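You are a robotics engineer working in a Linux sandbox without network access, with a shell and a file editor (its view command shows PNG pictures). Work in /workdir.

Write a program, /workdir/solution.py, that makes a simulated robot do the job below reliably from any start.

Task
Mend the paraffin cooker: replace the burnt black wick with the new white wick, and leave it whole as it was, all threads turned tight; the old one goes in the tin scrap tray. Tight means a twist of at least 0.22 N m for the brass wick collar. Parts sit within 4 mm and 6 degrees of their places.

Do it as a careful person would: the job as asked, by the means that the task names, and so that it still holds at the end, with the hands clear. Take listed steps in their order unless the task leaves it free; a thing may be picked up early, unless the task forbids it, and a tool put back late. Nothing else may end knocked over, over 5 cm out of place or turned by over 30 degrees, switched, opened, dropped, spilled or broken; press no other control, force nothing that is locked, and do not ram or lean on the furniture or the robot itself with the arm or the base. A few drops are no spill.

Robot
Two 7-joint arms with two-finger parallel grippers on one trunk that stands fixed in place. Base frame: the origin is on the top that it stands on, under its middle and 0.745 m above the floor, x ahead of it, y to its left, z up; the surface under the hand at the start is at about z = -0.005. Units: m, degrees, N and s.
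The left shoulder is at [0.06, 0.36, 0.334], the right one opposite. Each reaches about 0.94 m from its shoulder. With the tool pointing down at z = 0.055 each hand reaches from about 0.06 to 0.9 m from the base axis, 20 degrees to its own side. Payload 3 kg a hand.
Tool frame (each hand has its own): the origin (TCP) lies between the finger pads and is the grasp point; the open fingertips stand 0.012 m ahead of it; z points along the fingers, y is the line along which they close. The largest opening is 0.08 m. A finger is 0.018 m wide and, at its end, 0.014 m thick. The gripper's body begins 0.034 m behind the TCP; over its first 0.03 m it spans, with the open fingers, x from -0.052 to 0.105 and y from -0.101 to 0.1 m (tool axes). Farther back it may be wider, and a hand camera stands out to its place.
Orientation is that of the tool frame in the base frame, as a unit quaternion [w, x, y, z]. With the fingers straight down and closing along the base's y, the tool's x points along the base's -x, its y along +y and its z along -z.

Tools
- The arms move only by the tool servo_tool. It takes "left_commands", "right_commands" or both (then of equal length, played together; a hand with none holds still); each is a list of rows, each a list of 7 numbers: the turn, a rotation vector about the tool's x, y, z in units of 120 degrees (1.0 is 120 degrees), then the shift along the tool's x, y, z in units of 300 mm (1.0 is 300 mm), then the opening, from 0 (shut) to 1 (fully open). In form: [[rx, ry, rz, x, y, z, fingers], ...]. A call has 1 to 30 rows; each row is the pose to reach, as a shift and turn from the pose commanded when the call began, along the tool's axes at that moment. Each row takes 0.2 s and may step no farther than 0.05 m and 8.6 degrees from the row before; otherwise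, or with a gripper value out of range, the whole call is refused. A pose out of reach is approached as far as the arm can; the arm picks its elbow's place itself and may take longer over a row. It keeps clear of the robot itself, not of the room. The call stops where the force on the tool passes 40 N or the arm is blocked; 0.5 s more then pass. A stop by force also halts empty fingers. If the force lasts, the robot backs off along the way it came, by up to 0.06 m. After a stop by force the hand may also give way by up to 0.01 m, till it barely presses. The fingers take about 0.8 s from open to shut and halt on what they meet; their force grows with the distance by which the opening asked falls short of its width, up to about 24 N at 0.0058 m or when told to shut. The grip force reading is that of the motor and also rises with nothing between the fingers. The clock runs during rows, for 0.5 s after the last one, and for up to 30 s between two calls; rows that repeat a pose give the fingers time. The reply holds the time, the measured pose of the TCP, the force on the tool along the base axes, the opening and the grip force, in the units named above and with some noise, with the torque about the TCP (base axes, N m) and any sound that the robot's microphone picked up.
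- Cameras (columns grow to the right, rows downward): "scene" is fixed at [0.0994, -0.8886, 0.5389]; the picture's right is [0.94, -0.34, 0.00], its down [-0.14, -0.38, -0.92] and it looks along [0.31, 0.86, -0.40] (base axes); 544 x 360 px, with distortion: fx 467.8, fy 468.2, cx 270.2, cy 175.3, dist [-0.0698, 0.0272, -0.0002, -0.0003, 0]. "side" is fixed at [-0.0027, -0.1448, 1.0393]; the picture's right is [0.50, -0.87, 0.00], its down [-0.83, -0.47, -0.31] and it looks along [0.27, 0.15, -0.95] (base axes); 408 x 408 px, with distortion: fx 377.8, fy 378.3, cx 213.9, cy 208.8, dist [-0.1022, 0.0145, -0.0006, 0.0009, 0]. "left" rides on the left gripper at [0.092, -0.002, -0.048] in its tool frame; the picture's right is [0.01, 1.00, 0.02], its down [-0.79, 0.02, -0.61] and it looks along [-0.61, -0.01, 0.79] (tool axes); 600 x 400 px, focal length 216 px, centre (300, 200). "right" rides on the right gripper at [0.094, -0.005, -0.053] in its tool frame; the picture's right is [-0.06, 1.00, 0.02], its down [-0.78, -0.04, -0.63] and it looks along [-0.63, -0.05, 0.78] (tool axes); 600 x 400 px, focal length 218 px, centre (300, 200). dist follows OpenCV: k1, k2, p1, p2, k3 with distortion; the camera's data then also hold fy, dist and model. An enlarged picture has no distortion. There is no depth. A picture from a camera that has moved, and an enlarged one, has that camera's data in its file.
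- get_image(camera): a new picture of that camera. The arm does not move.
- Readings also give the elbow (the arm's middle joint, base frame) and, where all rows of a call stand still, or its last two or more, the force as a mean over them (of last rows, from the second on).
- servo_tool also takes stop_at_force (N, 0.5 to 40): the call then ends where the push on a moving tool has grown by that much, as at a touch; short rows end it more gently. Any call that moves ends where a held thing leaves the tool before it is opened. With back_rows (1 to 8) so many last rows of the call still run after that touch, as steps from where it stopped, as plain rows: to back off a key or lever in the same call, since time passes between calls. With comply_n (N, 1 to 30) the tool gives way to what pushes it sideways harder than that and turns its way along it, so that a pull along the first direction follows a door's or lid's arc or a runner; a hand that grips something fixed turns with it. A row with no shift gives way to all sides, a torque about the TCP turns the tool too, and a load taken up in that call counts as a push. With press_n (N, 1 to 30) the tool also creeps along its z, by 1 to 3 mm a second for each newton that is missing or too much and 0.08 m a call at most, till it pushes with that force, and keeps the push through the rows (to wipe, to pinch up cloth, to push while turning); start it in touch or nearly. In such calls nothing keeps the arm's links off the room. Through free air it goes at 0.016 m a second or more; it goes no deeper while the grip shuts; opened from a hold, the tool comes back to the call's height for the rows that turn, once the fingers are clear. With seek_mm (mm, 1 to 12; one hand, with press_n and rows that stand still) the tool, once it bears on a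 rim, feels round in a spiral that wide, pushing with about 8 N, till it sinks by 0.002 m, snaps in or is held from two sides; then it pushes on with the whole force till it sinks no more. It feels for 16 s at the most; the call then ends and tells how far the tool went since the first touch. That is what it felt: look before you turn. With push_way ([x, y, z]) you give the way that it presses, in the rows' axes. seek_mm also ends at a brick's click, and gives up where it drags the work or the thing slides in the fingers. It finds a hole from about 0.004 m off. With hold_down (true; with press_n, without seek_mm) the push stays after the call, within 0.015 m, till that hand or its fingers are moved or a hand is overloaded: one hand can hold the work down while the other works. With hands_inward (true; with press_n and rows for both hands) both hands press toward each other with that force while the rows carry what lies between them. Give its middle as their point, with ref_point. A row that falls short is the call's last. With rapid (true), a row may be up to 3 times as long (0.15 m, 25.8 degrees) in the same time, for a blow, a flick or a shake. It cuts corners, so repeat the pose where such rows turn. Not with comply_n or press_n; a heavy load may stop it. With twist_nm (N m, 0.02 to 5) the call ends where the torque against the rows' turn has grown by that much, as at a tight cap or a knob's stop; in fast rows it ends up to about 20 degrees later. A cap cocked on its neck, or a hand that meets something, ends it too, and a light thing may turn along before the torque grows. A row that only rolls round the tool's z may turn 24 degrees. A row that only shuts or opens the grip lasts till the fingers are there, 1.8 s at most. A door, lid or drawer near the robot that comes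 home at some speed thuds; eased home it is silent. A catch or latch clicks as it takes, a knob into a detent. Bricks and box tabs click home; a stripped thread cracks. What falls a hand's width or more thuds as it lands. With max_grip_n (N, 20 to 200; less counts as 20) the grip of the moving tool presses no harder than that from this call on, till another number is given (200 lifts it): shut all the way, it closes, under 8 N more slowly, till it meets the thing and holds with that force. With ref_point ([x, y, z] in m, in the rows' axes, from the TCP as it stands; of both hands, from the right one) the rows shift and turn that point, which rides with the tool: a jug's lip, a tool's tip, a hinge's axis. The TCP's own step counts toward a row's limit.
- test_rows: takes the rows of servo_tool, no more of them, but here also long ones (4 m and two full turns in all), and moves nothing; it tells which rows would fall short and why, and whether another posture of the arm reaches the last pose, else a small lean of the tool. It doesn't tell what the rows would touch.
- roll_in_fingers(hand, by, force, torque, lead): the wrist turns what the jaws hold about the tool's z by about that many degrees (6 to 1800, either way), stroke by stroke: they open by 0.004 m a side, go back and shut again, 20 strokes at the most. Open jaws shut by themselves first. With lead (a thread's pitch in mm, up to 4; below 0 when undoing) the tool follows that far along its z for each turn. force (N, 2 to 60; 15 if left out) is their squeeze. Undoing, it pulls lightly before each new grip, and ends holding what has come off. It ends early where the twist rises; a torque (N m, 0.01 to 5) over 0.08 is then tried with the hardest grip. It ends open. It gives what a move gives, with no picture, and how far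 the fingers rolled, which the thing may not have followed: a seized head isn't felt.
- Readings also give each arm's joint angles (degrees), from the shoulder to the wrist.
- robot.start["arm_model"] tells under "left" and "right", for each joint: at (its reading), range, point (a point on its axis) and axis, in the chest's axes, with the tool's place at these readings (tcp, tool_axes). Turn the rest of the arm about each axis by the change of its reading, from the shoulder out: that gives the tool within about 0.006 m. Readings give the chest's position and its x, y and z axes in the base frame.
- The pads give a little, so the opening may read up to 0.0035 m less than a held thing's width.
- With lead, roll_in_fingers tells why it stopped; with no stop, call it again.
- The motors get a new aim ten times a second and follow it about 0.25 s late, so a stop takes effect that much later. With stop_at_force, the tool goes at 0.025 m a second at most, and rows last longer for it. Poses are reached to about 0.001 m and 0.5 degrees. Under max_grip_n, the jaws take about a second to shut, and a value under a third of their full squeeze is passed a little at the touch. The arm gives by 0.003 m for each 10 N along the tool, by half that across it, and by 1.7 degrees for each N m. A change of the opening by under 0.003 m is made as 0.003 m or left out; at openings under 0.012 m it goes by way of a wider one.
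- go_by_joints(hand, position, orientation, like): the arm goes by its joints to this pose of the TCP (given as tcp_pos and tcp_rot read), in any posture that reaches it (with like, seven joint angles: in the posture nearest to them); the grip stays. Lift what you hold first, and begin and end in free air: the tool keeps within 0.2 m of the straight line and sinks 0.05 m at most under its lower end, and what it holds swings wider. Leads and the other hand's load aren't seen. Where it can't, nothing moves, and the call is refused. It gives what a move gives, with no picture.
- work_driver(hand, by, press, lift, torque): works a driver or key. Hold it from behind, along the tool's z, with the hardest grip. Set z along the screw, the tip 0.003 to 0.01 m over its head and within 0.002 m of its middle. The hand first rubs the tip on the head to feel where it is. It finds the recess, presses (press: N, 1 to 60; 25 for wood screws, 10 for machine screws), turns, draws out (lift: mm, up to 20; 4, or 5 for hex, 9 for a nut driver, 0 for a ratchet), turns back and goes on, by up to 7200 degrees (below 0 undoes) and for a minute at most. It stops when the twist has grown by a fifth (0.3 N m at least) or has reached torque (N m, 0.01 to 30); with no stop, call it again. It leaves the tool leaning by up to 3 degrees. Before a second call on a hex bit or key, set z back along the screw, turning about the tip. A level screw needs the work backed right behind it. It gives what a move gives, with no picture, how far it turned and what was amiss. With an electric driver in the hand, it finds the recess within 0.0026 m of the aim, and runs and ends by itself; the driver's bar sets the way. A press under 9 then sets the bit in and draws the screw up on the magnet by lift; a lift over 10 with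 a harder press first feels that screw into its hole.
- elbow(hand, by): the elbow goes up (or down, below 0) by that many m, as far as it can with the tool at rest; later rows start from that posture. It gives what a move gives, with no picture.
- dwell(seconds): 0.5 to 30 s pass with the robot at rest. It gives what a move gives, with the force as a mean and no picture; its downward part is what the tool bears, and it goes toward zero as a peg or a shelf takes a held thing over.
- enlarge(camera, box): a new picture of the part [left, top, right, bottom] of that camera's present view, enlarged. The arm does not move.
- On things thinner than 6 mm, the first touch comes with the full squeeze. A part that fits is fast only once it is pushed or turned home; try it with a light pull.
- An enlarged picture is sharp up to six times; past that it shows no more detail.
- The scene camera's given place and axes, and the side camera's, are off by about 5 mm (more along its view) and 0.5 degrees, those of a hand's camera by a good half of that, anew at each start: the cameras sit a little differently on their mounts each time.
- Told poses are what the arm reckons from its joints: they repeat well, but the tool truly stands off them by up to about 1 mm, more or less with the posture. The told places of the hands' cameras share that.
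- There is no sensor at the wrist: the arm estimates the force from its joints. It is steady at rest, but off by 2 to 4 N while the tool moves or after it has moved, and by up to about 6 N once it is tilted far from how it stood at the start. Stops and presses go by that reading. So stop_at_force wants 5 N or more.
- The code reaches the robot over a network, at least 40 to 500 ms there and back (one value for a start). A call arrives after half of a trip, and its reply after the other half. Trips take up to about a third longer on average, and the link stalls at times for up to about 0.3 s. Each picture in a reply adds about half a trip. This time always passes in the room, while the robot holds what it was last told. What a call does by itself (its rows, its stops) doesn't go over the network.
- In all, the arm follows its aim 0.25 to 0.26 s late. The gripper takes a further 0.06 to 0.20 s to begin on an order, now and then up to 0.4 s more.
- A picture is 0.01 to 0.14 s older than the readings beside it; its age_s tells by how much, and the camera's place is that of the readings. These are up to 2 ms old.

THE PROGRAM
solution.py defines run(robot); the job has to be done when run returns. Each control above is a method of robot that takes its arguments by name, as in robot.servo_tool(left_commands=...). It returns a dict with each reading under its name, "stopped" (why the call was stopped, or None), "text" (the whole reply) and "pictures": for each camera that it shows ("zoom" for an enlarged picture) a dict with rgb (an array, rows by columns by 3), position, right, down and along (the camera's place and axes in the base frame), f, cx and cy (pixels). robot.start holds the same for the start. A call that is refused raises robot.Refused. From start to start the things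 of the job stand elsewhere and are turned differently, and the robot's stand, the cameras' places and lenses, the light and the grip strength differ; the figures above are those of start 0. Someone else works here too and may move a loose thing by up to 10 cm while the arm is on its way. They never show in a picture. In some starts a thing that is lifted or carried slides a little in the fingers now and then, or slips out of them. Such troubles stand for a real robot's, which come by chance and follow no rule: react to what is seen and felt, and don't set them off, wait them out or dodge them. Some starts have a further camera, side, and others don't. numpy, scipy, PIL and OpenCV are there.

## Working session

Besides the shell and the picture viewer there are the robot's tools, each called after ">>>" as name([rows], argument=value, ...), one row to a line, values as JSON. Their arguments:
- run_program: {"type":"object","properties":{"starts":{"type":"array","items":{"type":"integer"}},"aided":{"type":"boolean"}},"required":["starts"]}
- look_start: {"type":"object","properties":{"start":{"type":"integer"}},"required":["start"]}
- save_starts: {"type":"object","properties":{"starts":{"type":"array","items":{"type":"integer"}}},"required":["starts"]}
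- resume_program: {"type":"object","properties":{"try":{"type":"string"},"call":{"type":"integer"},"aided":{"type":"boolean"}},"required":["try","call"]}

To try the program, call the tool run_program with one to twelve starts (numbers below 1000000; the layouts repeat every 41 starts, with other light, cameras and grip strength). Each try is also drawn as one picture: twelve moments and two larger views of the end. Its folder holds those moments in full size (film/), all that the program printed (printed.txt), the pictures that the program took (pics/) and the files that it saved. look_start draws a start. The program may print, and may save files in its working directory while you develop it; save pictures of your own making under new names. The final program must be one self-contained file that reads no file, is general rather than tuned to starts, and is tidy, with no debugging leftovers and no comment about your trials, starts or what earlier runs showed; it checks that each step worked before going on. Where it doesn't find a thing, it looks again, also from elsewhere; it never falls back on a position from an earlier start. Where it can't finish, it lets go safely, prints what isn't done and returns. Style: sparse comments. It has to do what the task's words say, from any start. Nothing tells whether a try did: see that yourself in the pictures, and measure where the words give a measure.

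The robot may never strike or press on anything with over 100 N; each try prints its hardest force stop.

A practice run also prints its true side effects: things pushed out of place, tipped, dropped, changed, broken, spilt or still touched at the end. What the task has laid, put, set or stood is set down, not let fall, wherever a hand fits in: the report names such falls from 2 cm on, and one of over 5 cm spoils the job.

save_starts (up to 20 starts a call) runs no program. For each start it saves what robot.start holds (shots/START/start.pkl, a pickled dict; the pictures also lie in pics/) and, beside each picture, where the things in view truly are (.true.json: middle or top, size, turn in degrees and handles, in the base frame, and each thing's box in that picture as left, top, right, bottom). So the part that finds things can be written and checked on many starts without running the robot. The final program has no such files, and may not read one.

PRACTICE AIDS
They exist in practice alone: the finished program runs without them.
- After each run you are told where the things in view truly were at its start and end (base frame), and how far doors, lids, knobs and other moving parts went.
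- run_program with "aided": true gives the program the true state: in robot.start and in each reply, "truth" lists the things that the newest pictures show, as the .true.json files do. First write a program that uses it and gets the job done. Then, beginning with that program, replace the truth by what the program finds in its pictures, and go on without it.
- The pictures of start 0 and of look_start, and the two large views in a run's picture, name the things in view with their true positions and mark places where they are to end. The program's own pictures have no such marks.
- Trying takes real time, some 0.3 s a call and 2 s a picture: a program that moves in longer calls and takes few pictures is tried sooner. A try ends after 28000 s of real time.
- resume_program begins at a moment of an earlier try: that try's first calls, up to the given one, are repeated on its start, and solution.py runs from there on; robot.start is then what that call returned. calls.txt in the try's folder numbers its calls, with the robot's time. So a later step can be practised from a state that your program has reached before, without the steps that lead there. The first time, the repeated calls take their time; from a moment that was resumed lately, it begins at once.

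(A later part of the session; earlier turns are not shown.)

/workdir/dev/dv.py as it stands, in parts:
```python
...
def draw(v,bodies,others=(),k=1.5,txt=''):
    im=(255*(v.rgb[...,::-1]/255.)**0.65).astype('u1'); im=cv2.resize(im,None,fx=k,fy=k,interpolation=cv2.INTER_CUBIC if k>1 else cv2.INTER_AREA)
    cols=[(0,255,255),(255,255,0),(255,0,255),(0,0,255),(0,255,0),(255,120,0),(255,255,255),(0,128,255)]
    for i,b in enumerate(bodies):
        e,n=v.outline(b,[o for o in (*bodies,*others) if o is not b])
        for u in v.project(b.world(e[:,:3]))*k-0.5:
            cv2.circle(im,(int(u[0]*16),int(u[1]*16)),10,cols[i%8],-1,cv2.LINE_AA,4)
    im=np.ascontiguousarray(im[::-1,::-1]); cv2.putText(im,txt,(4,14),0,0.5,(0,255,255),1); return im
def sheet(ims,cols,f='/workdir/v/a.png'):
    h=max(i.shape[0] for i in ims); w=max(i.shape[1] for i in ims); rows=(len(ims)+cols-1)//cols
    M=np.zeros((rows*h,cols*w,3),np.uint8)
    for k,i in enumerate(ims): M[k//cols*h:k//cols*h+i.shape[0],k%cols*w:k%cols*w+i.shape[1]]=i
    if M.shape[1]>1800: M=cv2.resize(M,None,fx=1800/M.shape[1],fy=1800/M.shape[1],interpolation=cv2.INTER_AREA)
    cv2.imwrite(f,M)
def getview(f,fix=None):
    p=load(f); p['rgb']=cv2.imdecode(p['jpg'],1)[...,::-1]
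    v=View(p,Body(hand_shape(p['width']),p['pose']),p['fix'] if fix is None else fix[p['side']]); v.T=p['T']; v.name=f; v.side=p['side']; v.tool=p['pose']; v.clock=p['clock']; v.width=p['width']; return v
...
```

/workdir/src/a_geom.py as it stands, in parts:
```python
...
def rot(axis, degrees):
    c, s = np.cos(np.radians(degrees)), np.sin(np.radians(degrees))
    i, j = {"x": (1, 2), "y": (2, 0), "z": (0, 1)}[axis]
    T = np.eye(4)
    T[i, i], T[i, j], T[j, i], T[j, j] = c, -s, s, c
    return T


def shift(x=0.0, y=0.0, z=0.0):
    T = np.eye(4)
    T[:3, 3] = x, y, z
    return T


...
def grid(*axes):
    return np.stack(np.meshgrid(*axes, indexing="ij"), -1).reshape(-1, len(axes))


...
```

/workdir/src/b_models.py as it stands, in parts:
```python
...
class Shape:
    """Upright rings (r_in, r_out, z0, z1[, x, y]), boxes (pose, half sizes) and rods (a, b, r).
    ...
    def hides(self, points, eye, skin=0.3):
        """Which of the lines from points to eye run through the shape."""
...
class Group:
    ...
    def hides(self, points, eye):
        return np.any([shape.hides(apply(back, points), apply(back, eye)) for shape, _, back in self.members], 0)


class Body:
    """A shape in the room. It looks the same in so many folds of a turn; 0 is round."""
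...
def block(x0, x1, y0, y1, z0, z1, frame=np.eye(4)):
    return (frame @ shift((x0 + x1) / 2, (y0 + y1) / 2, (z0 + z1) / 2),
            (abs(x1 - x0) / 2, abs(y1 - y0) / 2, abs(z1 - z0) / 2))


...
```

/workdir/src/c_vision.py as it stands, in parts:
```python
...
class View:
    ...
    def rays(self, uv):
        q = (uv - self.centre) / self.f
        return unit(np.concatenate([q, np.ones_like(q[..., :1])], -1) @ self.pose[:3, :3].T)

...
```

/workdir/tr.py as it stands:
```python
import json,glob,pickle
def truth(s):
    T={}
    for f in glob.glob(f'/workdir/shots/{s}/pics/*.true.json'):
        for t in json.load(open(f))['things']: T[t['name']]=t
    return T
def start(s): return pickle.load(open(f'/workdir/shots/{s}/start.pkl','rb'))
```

```bash
cd /workdir && ls runs | tail -8 && cat dev/dv.py && grep -n "==" runs/014_start27/log.txt && sed -n '/== collar/,/== burnt/p' runs/014_start27/log.txt | cut -c1-190 | head -120
```

```text
013_start63
013_start70
013_start77
013_start93
014_start15
014_start2
014_start27
014_start8
import sys,pickle,glob,time
for f in sorted(glob.glob('/workdir/src/*.py')): exec(compile(open(f).read(),f,'exec'))
np.set_printoptions(precision=4,suppress=True,linewidth=180)
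def load(f): return pickle.load(open(f,'rb'))
def oldview(f,fix,h='right'):
    p=load(f); r=p['reading']; q=r[h+'_tcp_rot']
    T=shift(*r[h+'_tcp_pos']); T[:3,:3]=Rotation.from_quat([*q[1:],q[0]]).as_matrix()
    v=View(p,Body(hand_shape(r[h+'_width']),T),fix); v.T=p['T']; v.name=f; return v
def draw(v,bodies,others=(),k=1.5,txt=''):
    im=(255*(v.rgb[...,::-1]/255.)**0.65).astype('u1'); im=cv2.resize(im,None,fx=k,fy=k,interpolation=cv2.INTER_CUBIC if k>1 else cv2.INTER_AREA)
    cols=[(0,255,255),(255,255,0),(255,0,255),(0,0,255),(0,255,0),(255,120,0),(255,255,255),(0,128,255)]
    for i,b in enumerate(bodies):
        e,n=v.outline(b,[o for o in (*bodies,*others) if o is not b])
        for u in v.project(b.world(e[:,:3]))*k-0.5:
            cv2.circle(im,(int(u[0]*16),int(u[1]*16)),10,cols[i%8],-1,cv2.LINE_AA,4)
    im=np.ascontiguousarray(im[::-1,::-1]); cv2.putText(im,txt,(4,14),0,0.5,(0,255,255),1); return im
def sheet(ims,cols,f='/workdir/v/a.png'):
    h=max(i.shape[0] for i in ims); w=max(i.shape[1] for i in ims); rows=(len(ims)+cols-1)//cols
    M=np.zeros((rows*h,cols*w,3),np.uint8)
    for k,i in enumerate(ims): M[k//cols*h:k//cols*h+i.shape[0],k%cols*w:k%cols*w+i.shape[1]]=i
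    if M.shape[1]>1800: M=cv2.resize(M,None,fx=1800/M.shape[1],fy=1800/M.shape[1],interpolation=cv2.INTER_AREA)
    cv2.imwrite(f,M)
def getview(f,fix=None):
    p=load(f); p['rgb']=cv2.imdecode(p['jpg'],1)[...,::-1]
    v=View(p,Body(hand_shape(p['width']),p['pose']),p['fix'] if fix is None else fix[p['side']]); v.T=p['T']; v.name=f; v.side=p['side']; v.tool=p['pose']; v.clock=p['clock']; v.width=p['width']; return v
def views_of(d,fix=None): return [getview(f,fix) for f in sorted(glob.glob('/workdir/runs/'+d+'/v*.pkl'))]
23:== pot stand None right 7 [ 0.445 -0.3  ]
51:== flame spreader None right 0 [ 0.645 -0.375]
82:== casing None left 7 [0.47 0.35]
114:== casing None left 9 [0.47 0.35]
129:== outer sleeve None left 7 [ 0.27  -0.375]
161:== inner sleeve None left 0 [ 0.12  -0.125]
189:== collar None left 0 [ 0.245 -0.275]
299:== collar None left 0 [ 0.22 -0.3 ]
326:== burnt wick tray left 14 [0.33  0.199]
381:== new wick tank right 14 [ 0.3 -0.1]
442:== collar tank left 0 [ 0.298 -0.1  ]
458:== collar tank left 0 [ 0.298 -0.1  ]
468:== collar tank left 0 [ 0.298 -0.1  ]
478:== collar tank left 0 [ 0.298 -0.1  ]
488:== collar tank left 0 [ 0.298 -0.1  ]
498:== collar tank left 0 [ 0.298 -0.1  ]
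508:== collar tank left 0 [ 0.298 -0.1  ]
518:== collar tank left 0 [ 0.298 -0.1  ]
528:== collar tank left 0 [ 0.298 -0.1  ]
538:== collar tank left 0 [ 0.298 -0.1  ]
== collar None left 0 [ 0.245 -0.275]
     313.3 l n 3 [ 120.8 -125.2  125.7] yaw -89.6 lean 0.2 0.2 F [-1.3 -1.7  0.2] tz 0.00 w 80.1 0 el 0.19 sl 0.06 
     315.4 l n 8 [294.2 -96.6 125.7] yaw -98.6 lean 0.2 -0.1 F [-2.1 -2.6 -0.7] tz 0.14 w 80.1 0 el 0.20 sl 0.07 
     316.6 l n 3 [294.8 -97.1 100.3] yaw -98.6 lean 0.2 -0.0 F [-1.9 -2.3 -1.4] tz 0.21 w 80.1 0 el 0.20 sl 0.06 
  see v40 tank m 0.84 moved [-0.1 -0. ] 0.12 err [-0.5  0.4] z 1.1 yaw -0.5 tilt 0 tankyaw -98 rel 0 cz [0.047, 0.066]
     317.9 l n 1 [294.3 -97.1 100. ] yaw -98.6 lean 0.2 -0.0 F [-2.1 -2.  -1.1] tz 0.22 w 65.0 0 el 0.20 sl 0.06 
     318.6 l n 1 [294.1 -96.  101.1] yaw -98.8 lean -0.2 -0.1 F [-2.1 -2.3 -0.8] tz 0.11 w 65.0 0 el 0.20 sl 0.06 
     319.4 l n 1 [295.3 -97.3 101.1] yaw -98.6 lean 0.2 -0.0 F [-1.4 -1.3  0.4] tz 0.07 w 65.0 0 el 0.20 sl 0.06 
     320.2 l n 1 [294.5 -96.  100.2] yaw -98.6 lean 0.2 -0.0 F [-0.6 -1.4 -0.1] tz 0.16 w 65.0 0 el 0.20 sl 0.06 
     322.9 l n11 [293.8 -96.4  62.4] yaw -98.1 lean -0.2 -0.1 F [-0.9 -1.1  0.7] tz 0.22 w 65.0 0 el 0.20 sl 0.05 stop_at_force=9
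     323.7 l n 1 [295.3 -97.   61.5] yaw -98.7 lean 0.2 -0.0 F [-1.4 -1.3  0.4] tz 0.23 w 65.0 0 el 0.21 sl 0.05 
     324.5 l n 1 [293.7 -96.4  62.1] yaw -98.6 lean -0.3 0.3 F [-1.  -2.8  0.5] tz 0.25 w 65.0 0 el 0.20 sl 0.05 
     325.2 l n 1 [294.6 -96.6  61.6] yaw -98.6 lean -0.1 -0.2 F [-0.8 -2.9  0.3] tz 0.19 w 65.0 0 el 0.21 sl 0.05 
     326.0 l n 1 [294.7 -96.6  61.6] yaw -98.6 lean -0.1 -0.2 F [-0.6 -3.   0.1] tz 0.19 w 65.0 0 el 0.21 sl 0.05 
     328.0 l n 7 [294.7 -96.9  61.6] yaw -237.9 lean -0.2 -0.1 F [-1.5 -2.1  0. ] tz 0.13 w 65.0 0 el 0.28 sl 0.02 
  see v41 tank m 0.71 moved [ 0.5 -1.3] 1.15 err [ 0.  -0.9] z 1.1 yaw 0.7 tilt 0 tankyaw -98 rel 0 cz [0.047, 0.066]
     329.1 l n 1 [295.5 -98.   61.5] yaw -237.5 lean 0.2 0.3 F [-0.6 -2.2  0.5] tz 0.07 w 65.0 0 el 0.28 sl 0.02 
     329.8 l n 1 [294.5 -97.6  61.6] yaw -237.8 lean -0.2 -0.1 F [-1.  -1.2 -0.7] tz 0.08 w 65.0 0 el 0.28 sl 0.02 
     330.6 l n 1 [295.3 -98.1  61.7] yaw -238.0 lean -0.2 -0.1 F [-1.4 -1.4 -0.4] tz 0.14 w 65.0 0 el 0.28 sl 0.02 
     332.2 l n 1 [295.1 -98.   61.6] yaw -238.0 lean 0.1 0.2 F [-1.9 -2.8  0.6] tz 0.08 w 53.3 44 el 0.28 sl 0.02 
     334.2 l n 7 [295.3 -97.9  61.5] yaw -218.0 lean -0.0 0.3 F [-0.7  7.  19.8] tz 0.30 w 53.3 44 el 0.26 sl 0.04 press_n=18
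  see v42 tank m 0.68 moved [ 0.3 -0.1] -0.09 err [ 0.3 -1. ] z 1.1 yaw 0.6 tilt 0 tankyaw -98 rel 20 cz [0.047, 0.066]
     340.9 l n29 [294.  -98.2  61.9] yaw 22.0 lean -0.0 0.2 F [-5.7  6.1 18.4] tz 0.20 w 53.3 44 el 0.11 sl 0.02 
     342.2 l n 1 [293.9 -98.1  61.9] yaw 22.1 lean -0.0 0.2 F [-0.6 -1.9 -0.1] tz 0.22 w 65.3 0 el 0.11 sl 0.02 
      ! ['stops so far: 1, the hardest at 40 N', 'stopped in row 7 (left hand): the force on the tool passed its limit at 40 N (the readings are from after the stop); the commanded pose is n
     344.2 l n12 [295.8 -98.2  57.2] yaw -93.9 lean 0.2 -0.0 F [-0.7 -2.2  0.1] tz 0.15 w 65.3 0 el 0.18 sl 0.05 
  see v43 tank m 0.67 moved [1.1 0.5] -3.64 err [0.5 0.6] z 1.1 yaw -0.1 tilt 0 tankyaw -101 rel -99 cz [0.048, 0.067]
      ! ['stops so far: 1, the hardest at 40 N']
     349.2 l n21 [295.6 -97.2  57.4] yaw -238.0 lean 0.0 0.3 F [-1.  -2.1  0.7] tz 0.28 w 65.3 0 el 0.25 sl 0.02 
      ! ['stops so far: 1, the hardest at 40 N']
     350.0 l n 1 [296.8 -97.3  57.4] yaw -237.9 lean 0.0 0.3 F [-0.8 -2.3  0.5] tz 0.30 w 65.3 0 el 0.25 sl 0.02 
      ! ['stops so far: 1, the hardest at 40 N']
     350.7 l n 1 [296.9 -97.5  57.3] yaw -238.0 lean 0.0 -0.4 F [-1.5 -1.8  3. ] tz 0.30 w 65.3 0 el 0.25 sl 0.02 
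      ! ['stops so far: 1, the hardest at 40 N']
     352.2 l n 1 [296.8 -97.5  57.3] yaw -238.0 lean 0.0 -0.4 F [-0.7 -0.5  0.6] tz 0.31 w 53.3 44 el 0.26 sl 0.02 
      ! ['stops so far: 1, the hardest at 40 N']
     358.8 l n30 [297.1 -97.8  58.3] yaw 12.2 lean -0.0 0.1 F [-0.4 -4.3 -1.3] tz 0.16 w 53.3 43 el 0.11 sl 0.03 
      ! ['stops so far: 1, the hardest at 40 N']
     359.7 l n 1 [297.  -97.8  58.2] yaw 12.1 lean -0.0 0.1 F [-1.3 -2.1 -0.2] tz 0.13 w 65.3 0 el 0.11 sl 0.03 
      ! ['stops so far: 1, the hardest at 40 N']
     362.7 l n12 [295.9 -98.   57.9] yaw -237.9 lean 0.0 -0.2 F [-0.4 -1.   1.7] tz 0.21 w 65.3 0 el 0.26 sl 0.02 
  see v44 tank m 0.53 moved [ 1. -1.] -0.16 err [ 0.4 -0.5] z 1.1 yaw -0.2 tilt 0 tankyaw -101 rel 150 cz [0.049, 0.068]
      ! ['stops so far: 1, the hardest at 40 N']
     363.7 l n 1 [297.7 -98.6  58. ] yaw -237.4 lean -0.0 -0.3 F [-0.3 -0.8  2.2] tz 0.21 w 65.3 0 el 0.26 sl 0.02 
      ! ['stops so far: 1, the hardest at 40 N']
     364.5 l n 1 [297.6 -98.5  57.9] yaw -237.4 lean -0.0 -0.3 F [-0.4 -0.8  2. ] tz 0.21 w 65.3 0 el 0.26 sl 0.02 
      ! ['stops so far: 1, the hardest at 40 N']
     365.3 l n 1 [297.5 -98.2  57.8] yaw -237.9 lean 0.0 0.5 F [-0.4 -2.   0.7] tz 0.13 w 65.3 0 el 0.26 sl 0.02 
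      ! ['stops so far: 1, the hardest at 40 N']
     367.0 l n 1 [297.3 -98.2  57.8] yaw -237.9 lean 0.0 0.5 F [ 0.7 -2.5  0.4] tz 0.12 w 52.8 44 el 0.26 sl 0.02 
      ! ['stops so far: 1, the hardest at 40 N']
     373.6 l n30 [296.8 -98.1  58.5] yaw 12.4 lean 0.0 -0.2 F [-3.  -2.8 -4.7] tz 0.12 w 52.8 44 el 0.11 sl 0.03 
      ! ['stops so far: 1, the hardest at 40 N']
     374.6 l n 1 [297.3 -98.3  58.8] yaw 12.4 lean 0.4 0.2 F [-0.9 -1.4  0.1] tz 0.08 w 65.0 0 el 0.11 sl 0.03 
      ! ['stops so far: 1, the hardest at 40 N']
     377.5 l n12 [297.8 -97.9  58.6] yaw -238.2 lean -0.1 0.6 F [-0.9 -0.7 -0.3] tz 0.16 w 65.0 0 el 0.26 sl 0.02 
  see v45 tank m 0.5 moved [ 0.9 -0.3] 0.34 err [ 0.3 -0.8] z 1.1 yaw 0.1 tilt 0 tankyaw -101 rel 40 cz [0.05, 0.069]
      ! ['stops so far: 1, the hardest at 40 N']
     378.6 l n 1 [297.5 -99.   58.5] yaw -237.8 lean -0.1 -0.1 F [-0.8 -1.4 -0.3] tz 0.13 w 65.0 0 el 0.26 sl 0.02 
      ! ['stops so far: 1, the hardest at 40 N']
     379.4 l n 1 [298.7 -98.3  59.5] yaw -237.2 lean -0.1 -0.1 F [-0.9 -1.7 -0.6] tz 0.16 w 65.0 0 el 0.26 sl 0.02 
      ! ['stops so far: 1, the hardest at 40 N']
     380.1 l n 1 [298.6 -99.5  58.5] yaw -237.8 lean -0.1 -0.1 F [-1.1 -0.4 -1.6] tz 0.21 w 65.0 0 el 0.26 sl 0.02 
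      ! ['stops so far: 1, the hardest at 40 N']
     381.6 l n 1 [298.3 -99.5  58.4] yaw -237.8 lean 0.3 0.2 F [ 1.2 -1.2 -1.3] tz 0.26 w 53.6 44 el 0.26 sl 0.02 
      ! ['stops so far: 1, the hardest at 40 N']
     388.1 l n30 [297.6 -99.9  59.9] yaw 12.6 lean 0.1 -0.1 F [-3.  -4.1 -1.9] tz 0.25 w 53.6 44 el 0.11 sl 0.03 
      ! ['stops so far: 1, the hardest at 40 N']
     389.3 l n 1 [298.  -98.9  59.7] yaw 12.1 lean 0.1 -0.1 F [-1.2 -1.7 -1. ] tz 0.23 w 64.5 0 el 0.11 sl 0.03 
      ! ['stops so far: 1, the hardest at 40 N']
     392.3 l n12 [298.2 -98.7  59.5] yaw -237.8 lean 0.1 0.2 F [-1.7 -2.4  0. ] tz 0.13 w 64.5 0 el 0.26 sl 0.02 
  see v46 tank m 0.53 moved [ 1.1 -2. ] 1.39 err [ 0.4 -0.8] z 1.1 yaw 1.5 tilt 0 tankyaw -101 rel -69 cz [0.05, 0.07]
      ! ['stops so far: 1, the hardest at 40 N']
     393.5 l n 2 [ 299.7 -101.1   59.3] yaw -237.4 lean 0.1 0.2 F [-1.4 -2.1 -0.8] tz 0.24 w 64.5 0 el 0.26 sl 0.02 
      ! ['stops so far: 1, the hardest at 40 N']
     394.3 l n 1 [ 299.5 -101.1   59.2] yaw -237.9 lean -0.1 -0.1 F [-1.  -0.8 -0.5] tz 0.15 w 64.5 0 el 0.26 sl 0.02 
      ! ['stops so far: 1, the hardest at 40 N']
     395.1 l n 1 [ 299.5 -101.1   59.2] yaw -237.4 lean -0.1 -0.1 F [-1.4 -0.8 -0.4] tz 0.17 w 64.5 0 el 0.26 sl 0.02 
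      ! ['stops so far: 1, the hardest at 40 N']
     396.7 l n 1 [ 299.7 -100.8   60.5] yaw -237.4 lean -0.1 0.1 F [-0.6 -0.3  2.9] tz 0.22 w 53.3 44 el 0.26 sl 0.02 
      ! ['stops so far: 1, the hardest at 40 N']
     401.1 l n19 [298.9 -99.4  60.7] yaw -77.5 lean 0.1 0.3 F [-1.8  4.5  2.1] tz 0.23 w 53.3 44 el 0.17 sl 0.05 
      ! ['stops so far: 1, the hardest at 40 N']
     402.6 l n 5 [ 299.1 -100.8   65.4] yaw -77.9 lean 0.2 0.3 F [-1.3 -2.1 -0.7] tz 0.12 w 53.3 44 el 0.17 sl 0.05 stop_at_force=10
lifted [-1.  2. -1.]
bias [-0.129 -0.328 -4.791] [ 0.018 -0.074  0.   ]
      ! ['stops so far: 1, the hardest at 40 N']
     406.6 l n15 [ 299.1 -100.4  124.5] yaw -77.9 lean 0.2 0.3 F [-0.7 -1.2 -0.3] tz 0.11 w 53.3 44 el 0.16 sl 0.07 stop_at_force=25
      ! ['stops so far: 1, the hardest at 40 N']
     409.7 l n11 [ 244.3 -275.6  100.5] yaw -38.7 lean 0.3 0.2 F [-1.7 -2.5 -0.8] tz 0.09 w 53.3 44 el 0.14 sl 0.07 
      ! ['stops so far: 1, the hardest at 40 N']
     411.3 l n 5 [ 245.4 -275.2   50.5] yaw -38.2 lean 0.3 0.2 F [-0.8 -1.6  0.8] tz 0.19 w 53.3 44 el 0.14 sl 0.07 
      ! ['stops so far: 1, the hardest at 40 N']
     412.1 l n 1 [ 245.7 -275.    50.5] yaw -38.2 lean 0.3 0.2 F [-0.5 -1.4  0.7] tz 0.20 w 53.3 44 el 0.14 sl 0.07 stop_at_force=8
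  held v48 m 0.86 slip [-0.4  0.1  0.7] [0.1 0.2 0. ] err [-0.8  0.6] z 0.3 tilt 1 | kept err [-1.1  1.2] z -3.7 tilt 1
      ! ['stops so far: 1, the hardest at 40 N']
     413.2 l n 1 [ 243.8 -275.6   49.9] yaw -38.6 lean -0.1 0.5 F [-1.  -0.6 -0.2] tz 0.21 w 53.3 43 el 0.13 sl 0.07 
      ! ['stops so far: 1, the hardest at 40 N']
     414.0 l n 1 [ 245.3 -274.7   50. ] yaw -38.2 lean 0.2 -0.1 F [-0.4 -0.9 -1.1] tz 0.18 w 53.3 43 el 0.13 sl 0.07 
      ! ['stops so far: 1, the hardest at 40 N']
     414.8 l n 1 [ 245.  -275.5   50.5] yaw -38.7 lean 0.4 0.4 F [-1.5 -1.4 -0.6] tz 0.26 w 53.3 44 el 0.14 sl 0.07 
      ! ['stops so far: 1, the hardest at 40 N']
     417.1 l n 9 [ 244.8 -274.9   18. ] yaw -38.2 lean 0.3 0.4 F [-0.7 -0.6 -1.7] tz 0.21 w 53.3 44 el 0.13 sl 0.07 stop_at_force=8
      ! ['stops so far: 1, the hardest at 40 N', "stopped in row 6 (left hand): the force on the tool changed by as much as was asked; the commanded pose now lies on the row's line, as far a
     418.8 l n 7 [ 245.4 -274.8   15.7] yaw -38.2 lean -0.4 0.1 F [-0.4 -1.   0.3] tz 0.17 w 53.3 44 el 0.13 sl 0.07 stop_at_force=7
  held v49 m 0.85 slip [-0.3 -0.1  0.7] [0.1 0.1 0. ] err [-0.3 -0.2] z -0.7 tilt 0 | kept err [-0.3  0.5] z -4.8 tilt 0
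down collar [0.74  0.526 4.371] 0.66 
Again collar Again [] ['lower'] 419
      ! ['stops so far: 1, the hardest at 40 N']
     422.6 l n14 [ 245.1 -274.2   70.3] yaw -38.2 lean -0.3 0.1 F [-1.2 -1.1 -1.2] tz 0.21 w 53.3 43 el 0.13 sl 0.07 
== collar None left 0 [ 0.22 -0.3 ]
      ! ['stops so far: 1, the hardest at 40 N']
     424.4 l n 5 [ 219.1 -300.4   50.1] yaw -24.0 lean 0.5 0.6 F [-0.7 -3.2 -1.3] tz 0.14 w 53.3 44 el 0.12 sl 0.06 
      ! ['stops so far: 1, the hardest at 40 N']
     425.2 l n 1 [ 220.  -300.7   50.7] yaw -23.1 lean 0.5 0.1 F [-0.3 -2.6 -0.9] tz 0.05 w 53.3 44 el 0.12 sl 0.05 
      ! ['stops so far: 1, the hardest at 40 N']
     425.9 l n 1 [ 220.2 -300.7   49.8] yaw -23.1 lean 0.0 0.2 F [-2.1 -2.3 -0.1] tz 0.04 w 53.3 44 el 0.12 sl 0.05 stop_at_force=8
  held v50 m 0.85 slip [-0.3 -0.1  0.8] [0.1 0.1 0. ] err [-0.4  0.1] z -0.4 tilt 0 | kept err [-0.6  0.6] z -4.5 tilt 0
      ! ['stops so far: 1, the hardest at 40 N']
     427.1 l n 1 [ 219.3 -300.3   50.6] yaw -23.7 lean 0.0 0.2 F [-1.2 -2.  -0.6] tz 0.08 w 53.3 44 el 0.12 sl 0.05 
```

```bash
cd /workdir && for s in 2 8 15 27; do grep -E "^==|^bias|held|^down" runs/014_start$s/log.txt | awk '/^==/{n=$2" "$3; if(n!=p){print ""; printf "%s: ", n}; p=n} /^bias/{printf "%s ", $0} /held/{sub(/.*held v[0-9]+/,""); sub(/\| kept.*/,""); printf "\n      %s", $0}' | cut -c1-150; done | head -110
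```

```text
pot stand: bias [-0.426  0.024  0.298] [ 0.018 -0.121  0.002] 
       m 0.9 slip [ 0.2  0.4 -0.1] [ 0.   0.1 -0.2] err [-0.4 -0. ] z 1.6 yaw 0.3 tilt 0 
       m 0.89 slip [ 0.7  0.3 -0. ] [-0.   0.3 -0.2] err [-0.5  0.7] z 1.9 yaw 0.3 tilt 0 
flame spreader: bias [-0.566 -0.035  0.638] [ 0.007 -0.159  0.001] 
       m 0.86 slip [-0.7 -0.1 -0. ] [ 0.  -0.2  0. ] err [ 0.2 -0.1] z -0.9 tilt 0 
       m 0.81 slip [-0.4  0.  -0.3] [-0.  0. -0.] err [ 0.5 -0.2] z -0.5 tilt 0 
casing None: bias [-0.116  0.244 -0.071] [-0.075 -0.246 -0.05 ] 
       m 0.83 slip [-2.3  0.4  2.5] [-0.2  1.8 -0.1] err [ 1.1 -2.9] z -2.2 yaw -0.6 tilt 0 
       m 0.71 slip [-0.2 -0.1 -0.4] [-0.1 -0.1 -0.1] err [ 1.3 -2.4] z 0.5 yaw -0.7 tilt 2 
outer sleeve: bias [-0.357 -0.25   0.462] [-0.003  0.322  0.   ] 
       m 0.68 slip [ 0.3 -0.   0.1] [ 0.  -0.1 -0. ] err [-0.9 -0.9] z 0.8 tilt 0 
       m 0.69 slip [ 0.2  0.  -0.1] [ 0.  -0.1 -0. ] err [-0.9 -0.4] z -0.0 tilt 0 
inner sleeve: bias [-0.453  0.255  0.779] [ 0.138  0.198 -0.001] 
       m 0.83 slip [-0.3 -0.1  0.2] [-0.  -0.2  0. ] err [-0.5 -0.6] z 0.5 tilt 1 
       m 0.78 slip [-0.2  0.2  0. ] [-0.1 -0.2 -0. ] err [-0.1 -0.7] z 0.3 tilt 0 
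collar None: 

pot stand: bias [ 0.268 -0.043 -0.324] [ 0.095 -0.007 -0.022] 
       m 0.88 slip [0.6 0.5 0.1] [-0.1  0.1 -0. ] err [0.4 0.1] z 0.3 yaw -0.1 tilt 0 
       m 0.82 slip [-0.3  0.7  0. ] [-0.2 -0.2  0. ] err [0.4 0.4] z -0.5 yaw -0.1 tilt 0 
flame spreader: bias [ 0.109  0.724 -0.306] [-0.079 -0.325 -0.003] 
       m 0.82 slip [-0.3 -0.1  0.6] [0.  0.3 0. ] err [0.5 0.2] z -1.9 tilt 0 
       m 0.8 slip [-0.6  0.   0.5] [0.  0.3 0. ] err [-0.   0.1] z -1.7 tilt 0 
casing None: bias [-0.524 -0.044  0.153] [0.008 0.147 0.003] 
       m 0.77 slip [-0.9  0.1  0.9] [-0.   1.2 -0. ] err [ 0.3 -1.1] z -3.2 yaw 4.9 tilt 0 
       m 0.78 slip [ 0.5 -0.  -1. ] [-0.1 -1.  -0.1] err [-0.6 -0.2] z -0.1 yaw 4.7 tilt 1 
outer sleeve: bias [ 0.295 -0.057 -0.17 ] [-0.051  0.193 -0.   ] 

pot stand: bias [-0.189 -0.146 -0.086] [ 0.032 -0.186  0.002] 
       m 0.87 slip [ 0.4  0.6 -0.2] [-0.3  0.1  0.3] err [-0.3  0.6] z 0.6 yaw -0.2 tilt 0 
       m 0.83 slip [0.2 0.2 0.1] [-0.1  0.3  0.3] err [-0.1  0.1] z -0.1 yaw -0.4 tilt 0 
flame spreader: bias [-0.654 -0.039 -0.098] [-0.001 -0.234 -0.   ] 
       m 0.79 slip [-1.1  0.5  0.4] [-0.   0.2 -0. ] err [-0.2 -0.3] z -0.9 tilt 0 
       m 0.73 slip [-0.9  0.4  0.2] [-0.   0.5 -0. ] err [-0.3 -0. ] z -1.3 tilt 0 
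casing None: bias [-0.901 -0.086 -0.423] [ 0.05  -0.06   0.032] 
       m 0.94 slip [-0.2  0.4 -0.2] [-0.1 -0.1 -0. ] err [-0.1 -0.1] z -0.5 yaw 0.3 tilt 0 
       m 0.92 slip [-0.2  0.2 -0.1] [-0.1  0.1 -0. ] err [-0.6 -0.7] z -0.5 yaw -0.2 tilt 0 
outer sleeve: bias [ 0.21   0.045 -0.34 ] [ 0.059  0.583 -0.   ] 
       m 0.85 slip [-0.2 -0.5 -0.2] [ 0.1 -0.4  0. ] err [-0.8 -0.1] z -0.2 tilt 0 
       m 0.84 slip [ 0.1 -0.  -0.3] [-0.  -0.3  0. ] err [-0.6  0.1] z -0.3 tilt 0 
inner sleeve: bias [ 0.633 -0.012 -0.595] [0.054 0.229 0.   ] 
       m 0.86 slip [-0.2 -0.4  0.3] [-0.  -0.4 -0. ] err [-0.1 -0.4] z 0.4 tilt 0 
       m 0.82 slip [-0.2 -0.1  0. ] [-0.  -0.3 -0. ] err [ 0.1 -0. ] z 0.1 tilt 0 
collar None: bias [ 2.378 -0.432 -4.597] [-0.092  0.398 -0.003] 
       m 0.84 slip [-0.5  0.4  0.8] [-0.  -0.2  0. ] err [0.1 0.5] z -0.2 tilt 1 
       m 0.87 slip [-0.4  0.4  0.2] [-0.1 -0.1  0. ] err [-0.6 -0.2] z 0.4 tilt 1 

pot stand: bias [-0.247  0.052  0.221] [-0.068 -0.277  0.033] 
       m 0.89 slip [ 0.2  0.3 -0. ] [-0.1  0.   0. ] err [-1.4  0.2] z 0.3 yaw 0.2 tilt 0 
       m 0.85 slip [ 0.2 -0.2  0.2] [-0.1  0.1  0. ] err [-0.7  0. ] z 0.7 yaw -0.3 tilt 0 
flame spreader: bias [-0.396 -0.205  0.575] [-0.015  0.63  -0.   ] 
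       m 0.87 slip [-1.3  0.7  0.2] [-0.  -0.8  0. ] err [-0.6  0.7] z -0.5 tilt 0 
       m 0.82 slip [ 0.3 -0.6 -0.1] [ 0.1 -0.4  0. ] err [-0.2  0.6] z -0.6 tilt 1 
casing None: bias [-2.878 -0.111  1.644] [0.017 0.994 0.011] 
       m 0.88 slip [ 2.1 -0.2 -1.7] [ 0.1 -1.4  0.1] err [-0.2  0.5] z 1.0 yaw 1.0 tilt 0 
       m 0.81 slip [ 0.9  0.4 -1.3] [ 0.  -1.1  0. ] err [-1.5  1.7] z 2.2 yaw 0.8 tilt 1 
       m 0.86 slip [-3.7 -0.6  5. ] [0.1 3.3 0.1] err [ 1.1 -3. ] z -4.2 yaw 0.1 tilt 2 
       m 0.9 slip [ 2.1  0.2 -2.8] [ 0.  -1.8  0. ] err [-0.3 -0.4] z 0.0 yaw 0.9 tilt 1 
outer sleeve: bias [-0.568 -0.052  0.499] [0.027 0.148 0.001] 
       m 0.83 slip [-0.2  0.1  0.3] [0.  0.1 0. ] err [-1.1 -0. ] z -0.1 tilt 0 
       m 0.82 slip [0.1 0.2 0.5] [-0.1  0.2 -0. ] err [-0.5 -0.2] z 0.2 tilt 0 
inner sleeve: bias [-0.317 -0.097  0.441] [ 0.015 -0.024  0.   ] 
       m 0.9 slip [-0.4 -0.1 -0. ] [-0.  -0.2 -0. ] err [-0.5  0.1] z 0.7 tilt 0 
       m 0.89 slip [-0.2 -0.1  0.2] [-0. -0. -0.] err [-0.3  0.4] z 0.8 tilt 0 
collar None: bias [-0.129 -0.328 -4.791] [ 0.018 -0.074  0.   ] 
       m 0.86 slip [-0.4  0.1  0.7] [0.1 0.2 0. ] err [-0.8  0.6] z 0.3 tilt 1 
       m 0.85 slip [-0.3 -0.1  0.7] [0.1 0.1 0. ] err [-0.3 -0.2] z -0.7 tilt 0 
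       m 0.85 slip [-0.3 -0.1  0.8] [0.1 0.1 0. ] err [-0.4  0.1] z -0.4 tilt 0 
       m 0.83 slip [-0.1  0.1  0.6] [0.1 0.2 0. ] err [-0.6  0.2] z -0.0 tilt 0 
burnt wick: bias [-0.202 -0.115  0.307] [-0.005  0.077 -0.001] 
       m 0.83 slip [-0.2 -0.4  0.4] [ 0.1 -0.1  0. ] err [-0.4 -0.2] z 0.1 tilt 0 
       m 0.76 slip [-0.1  0.1 -0.1] [-0.  0. -0.] err [-0.4 -0.2] z 0.3 tilt 0 
new wick: bias [-0.391  0.016  0.355] [-0.017  0.131 -0.002] 
       m 0.79 slip [ 0.2  0.  -0.1] [0.  0.2 0. ] err [-0.8 -0.5] z 0.6 tilt 0 
       m 0.74 slip [ 0.5 -0.1 -0.2] [0.  0.2 0. ] err [-1.1 -0.2] z 0.5 tilt 0 
       m 0.81 slip [ 0.9  0.  -0.6] [-0.   0.3 -0. ] err [-1.1 -1. ] z 1.0 tilt 0 
collar tank: 
```

```bash
cd /workdir && cat runs/014_start27/calls.txt | sed -n '150,156p' | cut -c1-200; grep -n " 313\.\| 315\.\| 316\." runs/014_start27/calls.txt | cut -c1-120; cat dev/plan1.py | head -60
```

```text
150 276.8 s servo_tool
151 277.8 s servo_tool
152 277.8 s enlarge
153 283.0 s servo_tool
154 283.8 s servo_tool
155 283.8 s enlarge
156 285.2 s servo_tool
177:177 313.3 s servo_tool
178:178 315.4 s servo_tool
179:179 316.6 s servo_tool
180:180 316.7 s enlarge
# offline feasibility over the saved layouts
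import sys; sys.path.insert(0,'/workdir')
from tr import *
from dv import *
class Fake(Arm):
    def __init__(s,side,rd):
        s.side=side; m=rd['arm_model'][side]; s.shoulder=np.add(rd['chest position'],m['point'][0])
        s.mid_roll=np.mean(m['range'][6])*np.sign(np.dot(m['axis'][6],m['tool_axes'][2])); s.opening=WIDE; s.w=WIDE
        s.T=shift(0.33,rd[side+'_tcp_pos'][1],0.45)@facing(0,28)
    pose=property(lambda s:s.T); width=property(lambda s:s.w)
    def reading(s,n): return s.posture(s.T)[0]
K=280
def why(b,arm,T,opening,but=None,laden=False):
    cloud=hand_points(opening)
    if laden: cloud=np.vstack([cloud,b.load.at(inv(b.grip)).skin])
    poses=T[None]; points=place(poses,cloud); elbow,wrist,roll,sl=arm.posture(poses)
    links=np.concatenate([np.linspace(elbow,wrist,5,axis=1),place(poses,np.outer([-0.13,-0.23],UP))],1); girth=np.array([0.085]*5+[0.055,0.06])
    r=[(b.inside(points,OVERHANG).min(),'wall'),((b.inside(links,OVERHANG)-girth).min(),'wallL'),(sl[0],'slack')]
    names={id(v):k for k,v in globals().items() if isinstance(v,Shape)}
    for body,berth in b.obstacles(but)+[(x,0.02) for o in b.arms if o is not arm for x in o.idle]:
        nm=names.get(id(body.shape),'arm'); g=body.gap(points)[0]; r.append((g.min()-berth,nm+str((cloud[g.argmin()]*1000).round().astype(int))))
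        g=(body.gap(links,0.15)-girth)[0]; r.append((g.min()-berth,nm+'L%d'%g.argmin()))
    return ' '.join('%s %.0f'%(n,v*1000) for v,n in sorted(r)[:3])
VERB=len(sys.argv)>3
def px(p): return (int((0.72-p[1])*K),int((0.8-p[0])*K))
ims=[]
cal={int(d.split('start')[1])%41:load(d+'/cal2.pkl') for d in glob.glob('/workdir/runs/013*')}
for n in eval(sys.argv[1]):
    T=truth(n); rd=start(n); t0=time.time()
    if 'tin scrap tray' not in T: continue
    b=Bench([Fake(h,rd) for h in('left','right')])
    t=T['green paraffin cooker tank']; s=min(t['size'][:2])/0.2; z0=t['foot_top_z'][0]; xy=lambda t:(t.get('centre') or t['top'])[:2]
    for x in (b.tank,b.fittings): x.pose=shift(*xy(t),z0)@rot('z',t['yaw']); x.scale=s
    for p in b.parts: p.scale=s; p.pose=b.seat(p)
    b.wick.pose=shift(*xy(T['new white wick']),z0); t=T['tin scrap tray']; b.tray.pose=shift(*xy(t),z0)@rot('z',t['yaw'])
    t=T['paraffin cooker leaflet']; k=t['size'][0]/0.42; b.leaflet=Body(LEAFLET,shift(*xy(t),z0)@rot('z',t['yaw'])@shift(0,-0.096*k),k)
    sk=np.vstack([b.leaflet.skin,b.tray.skin])
    b.edges=[cal[n][5][i] for i in(3,0,1)] if n in cal else [(way(-90),0.72),(way(0),max(0.6,sk[:,0].max())),(way(90),max(0.45,sk[:,1].max()+0.05))]
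    out=[]
    def go(arm,goal):
        r=b.route(arm,arm.T,goal,b.load,b.grip)
        if r is None and VERB:
            print('  noroute',arm.side,arm.polar(arm.T).round(2),arm.polar(goal).round(2))
            for h in (0.25,0.4):
                for T in arm.between(raised(arm.T,h),raised(goal,h),[0,.25,.5,.75,1]): print('      ',h,why(b,arm,T,arm.w,laden=b.load is not None))
        arm.T=goal
        if r is None: out.append('NOROUTE'); return 0
        return max(x[0][2,3] for x in r)
    def use(arm):
        for a in b.arms:
            if a is not arm: go(a,b.resting_pose(a)); a.idle=a.bodies(a.T)
        b.arm=arm
    for a in b.arms: a.idle=a.bodies(a.T)
    use(b.arms[0]); use(b.arms[1])
    im=np.full((int(0.95*K),int(1.5*K),3),255,'u1')
    def paint():
        for i,x in enumerate([b.leaflet,b.tank,b.tray,Body(MOUNTS),*b.parts]):
            col=[(0,160,220),(0,160,0),(200,100,0),(150,150,150),(0,0,0),(90,90,90),(0,90,255),(200,0,200),(200,200,0),(0,200,200),(0,0,0),(255,0,0)][i]
            for p in x.skin: cv2.circle(im,px(p),2,col,-1)
        for nn,d in b.edges: cv2.line(im,px(nn*d+np.cross(UP,nn)),px(nn*d-np.cross(UP,nn)),(0,0,0))
```

```bash
cd /workdir && grep -E "^== casing|^== outer|held v|see v" runs/014_start27/log.txt | sed -n '/casing/,/outer/p' | cut -c1-60;  grep -E "^== casing|^== outer|held v|see v" runs/014_start2/log.txt | sed -n '/casing/,/outer/p' | cut -c1-60; grep -E "^== casing|^== outer|held v|see v" runs/014_start8/log.txt | sed -n '/casing/,/outer/p' | cut -c1-60; cat mont.py
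```

```text
== casing None left 7 [0.47 0.35]
  see v23 tank m 0.86 moved [1.  0.4] 0.09 err [-1.   0.7] z
  see v24 tank m 0.86 moved [0.3 0.4] 0.57 err [-0.7  1.1] z
  held v25 m 0.88 slip [ 2.1 -0.2 -1.7] [ 0.1 -1.4  0.1] err
  held v26 m 0.81 slip [ 0.9  0.4 -1.3] [ 0.  -1.1  0. ] err
== casing None left 9 [0.47 0.35]
  held v27 m 0.86 slip [-3.7 -0.6  5. ] [0.1 3.3 0.1] err [ 
  held v28 m 0.9 slip [ 2.1  0.2 -2.8] [ 0.  -1.8  0. ] err 
  see v29 casing m 0.86 moved [-1.   0.2] -0.96 err [-1.   0
== outer sleeve None left 7 [ 0.27  -0.375]
== casing None left 0 [0.57  0.225]
  see v23 tank m 0.8 moved [0.9 0. ] -0.52 err [0.4 0.2] z 0
  see v24 tank m 0.73 moved [0.2 0.3] -1.09 err [0.5 0.5] z 
  held v25 m 0.83 slip [-2.3  0.4  2.5] [-0.2  1.8 -0.1] err
  held v26 m 0.71 slip [-0.2 -0.1 -0.4] [-0.1 -0.1 -0.1] err
  see v27 casing m 0.8 moved [-0.2  2.9] 1.04 err [ 0.8 -0.1
== outer sleeve None left 0 [0.395 0.   ]
== casing None left 0 [0.595 0.2  ]
  see v23 tank m 0.82 moved [-0.3 -0.2] 0.0 err [0.4 0.6] z 
  see v24 tank m 0.79 moved [0.2 0.7] 4.88 err [0.6 1.4] z -
  held v25 m 0.77 slip [-0.9  0.1  0.9] [-0.   1.2 -0. ] err
  held v26 m 0.78 slip [ 0.5 -0.  -1. ] [-0.1 -1.  -0.1] err
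  see v27 casing m 0.88 moved [-0.2  0.4] -4.88 err [-0.2  0
== outer sleeve None left 0 [ 0.42  -0.225]
import sys,cv2,numpy as np
out=sys.argv[1]; cols=int(sys.argv[2]); fs=sys.argv[3:]
rot=False
if fs[0]=='-r': rot=True; fs=fs[1:]
ims=[]
for f in fs:
    i=cv2.imread(f)
    if rot: i=np.ascontiguousarray(i[::-1,::-1])
    i=(255*(i/255.)**0.7).astype(np.uint8)
    cv2.putText(i,f[-28:],(4,14),0,0.45,(0,255,255),1); ims.append(i)
h=max(i.shape[0] for i in ims); w=max(i.shape[1] for i in ims)
rows=(len(ims)+cols-1)//cols
M=np.zeros((rows*h,cols*w,3),np.uint8)
for k,i in enumerate(ims): M[k//cols*h:k//cols*h+i.shape[0],k%cols*w:k%cols*w+i.shape[1]]=i
if M.shape[1]>1800: M=cv2.resize(M,None,fx=1800/M.shape[1],fy=1800/M.shape[1],interpolation=cv2.INTER_AREA)
cv2.imwrite(out,M)
```

```bash
cd /workdir/runs && python3 ../mont.py ../v/a.png 3 014_start27/o024.jpg 014_start27/o027.jpg 014_start2/o025.jpg 014_start8/o024.jpg 014_start8/o025.jpg 014_start15/o025.jpg
```

```text
(no output)
```

View /workdir/v/a.png

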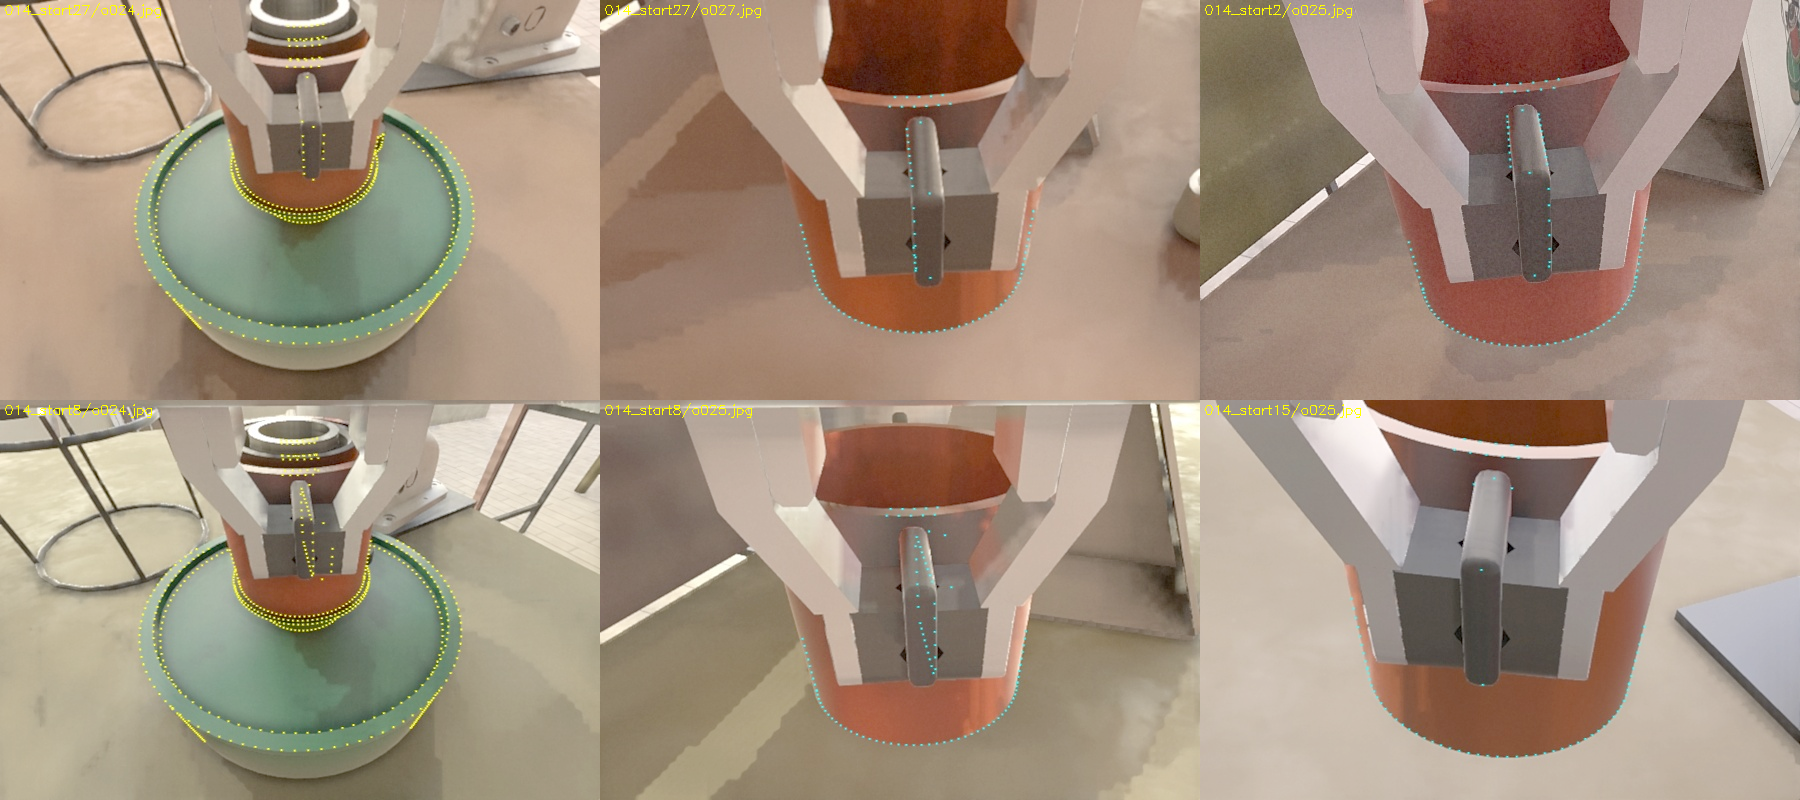

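```bash
cd /workdir && export OMP_NUM_THREADS=1 OPENBLAS_NUM_THREADS=1 && cat > dev/h1.py <<'E'
from dv import *
def hs(width):
    w=width*500
    half=[block(-10,10,w-0.3,w+15,-7,13), block(-11.5,11.5,-4.5,4,-26,2,shift(0,w+12,-5)@rot('x',35)), block(-12,12,w+16,w+29,-40,-20)]
    return Shape(boxes=[block(-52,35,-101,101,-100,-33)]+[(rot('z',a)@T,h) for T,h in half for a in (0,180)],pace=1)
ims=[]
for f in ['014_start27/v027','014_start8/v025','014_start15/v025','014_start27/v048','014_start27/v020','014_start15/v030']:
    v=getview('../runs/%s.pkl'%f); b=Body(hs(v.width),v.tool)
    uv=grid(np.arange(400),np.arange(600))[:,::-1]+0.5
    m=b.hides(v.eye+v.rays(uv),v.eye).reshape(400,600)
    e=m^ndimage.binary_erosion(m); v.rgb=v.rgb.copy(); v.rgb[e]=[0,255,0]
    ims.append(draw(v,[],k=1,txt=f))
sheet(ims,3)
E
cd dev && python3 h1.py
```

```text
(no output)
```

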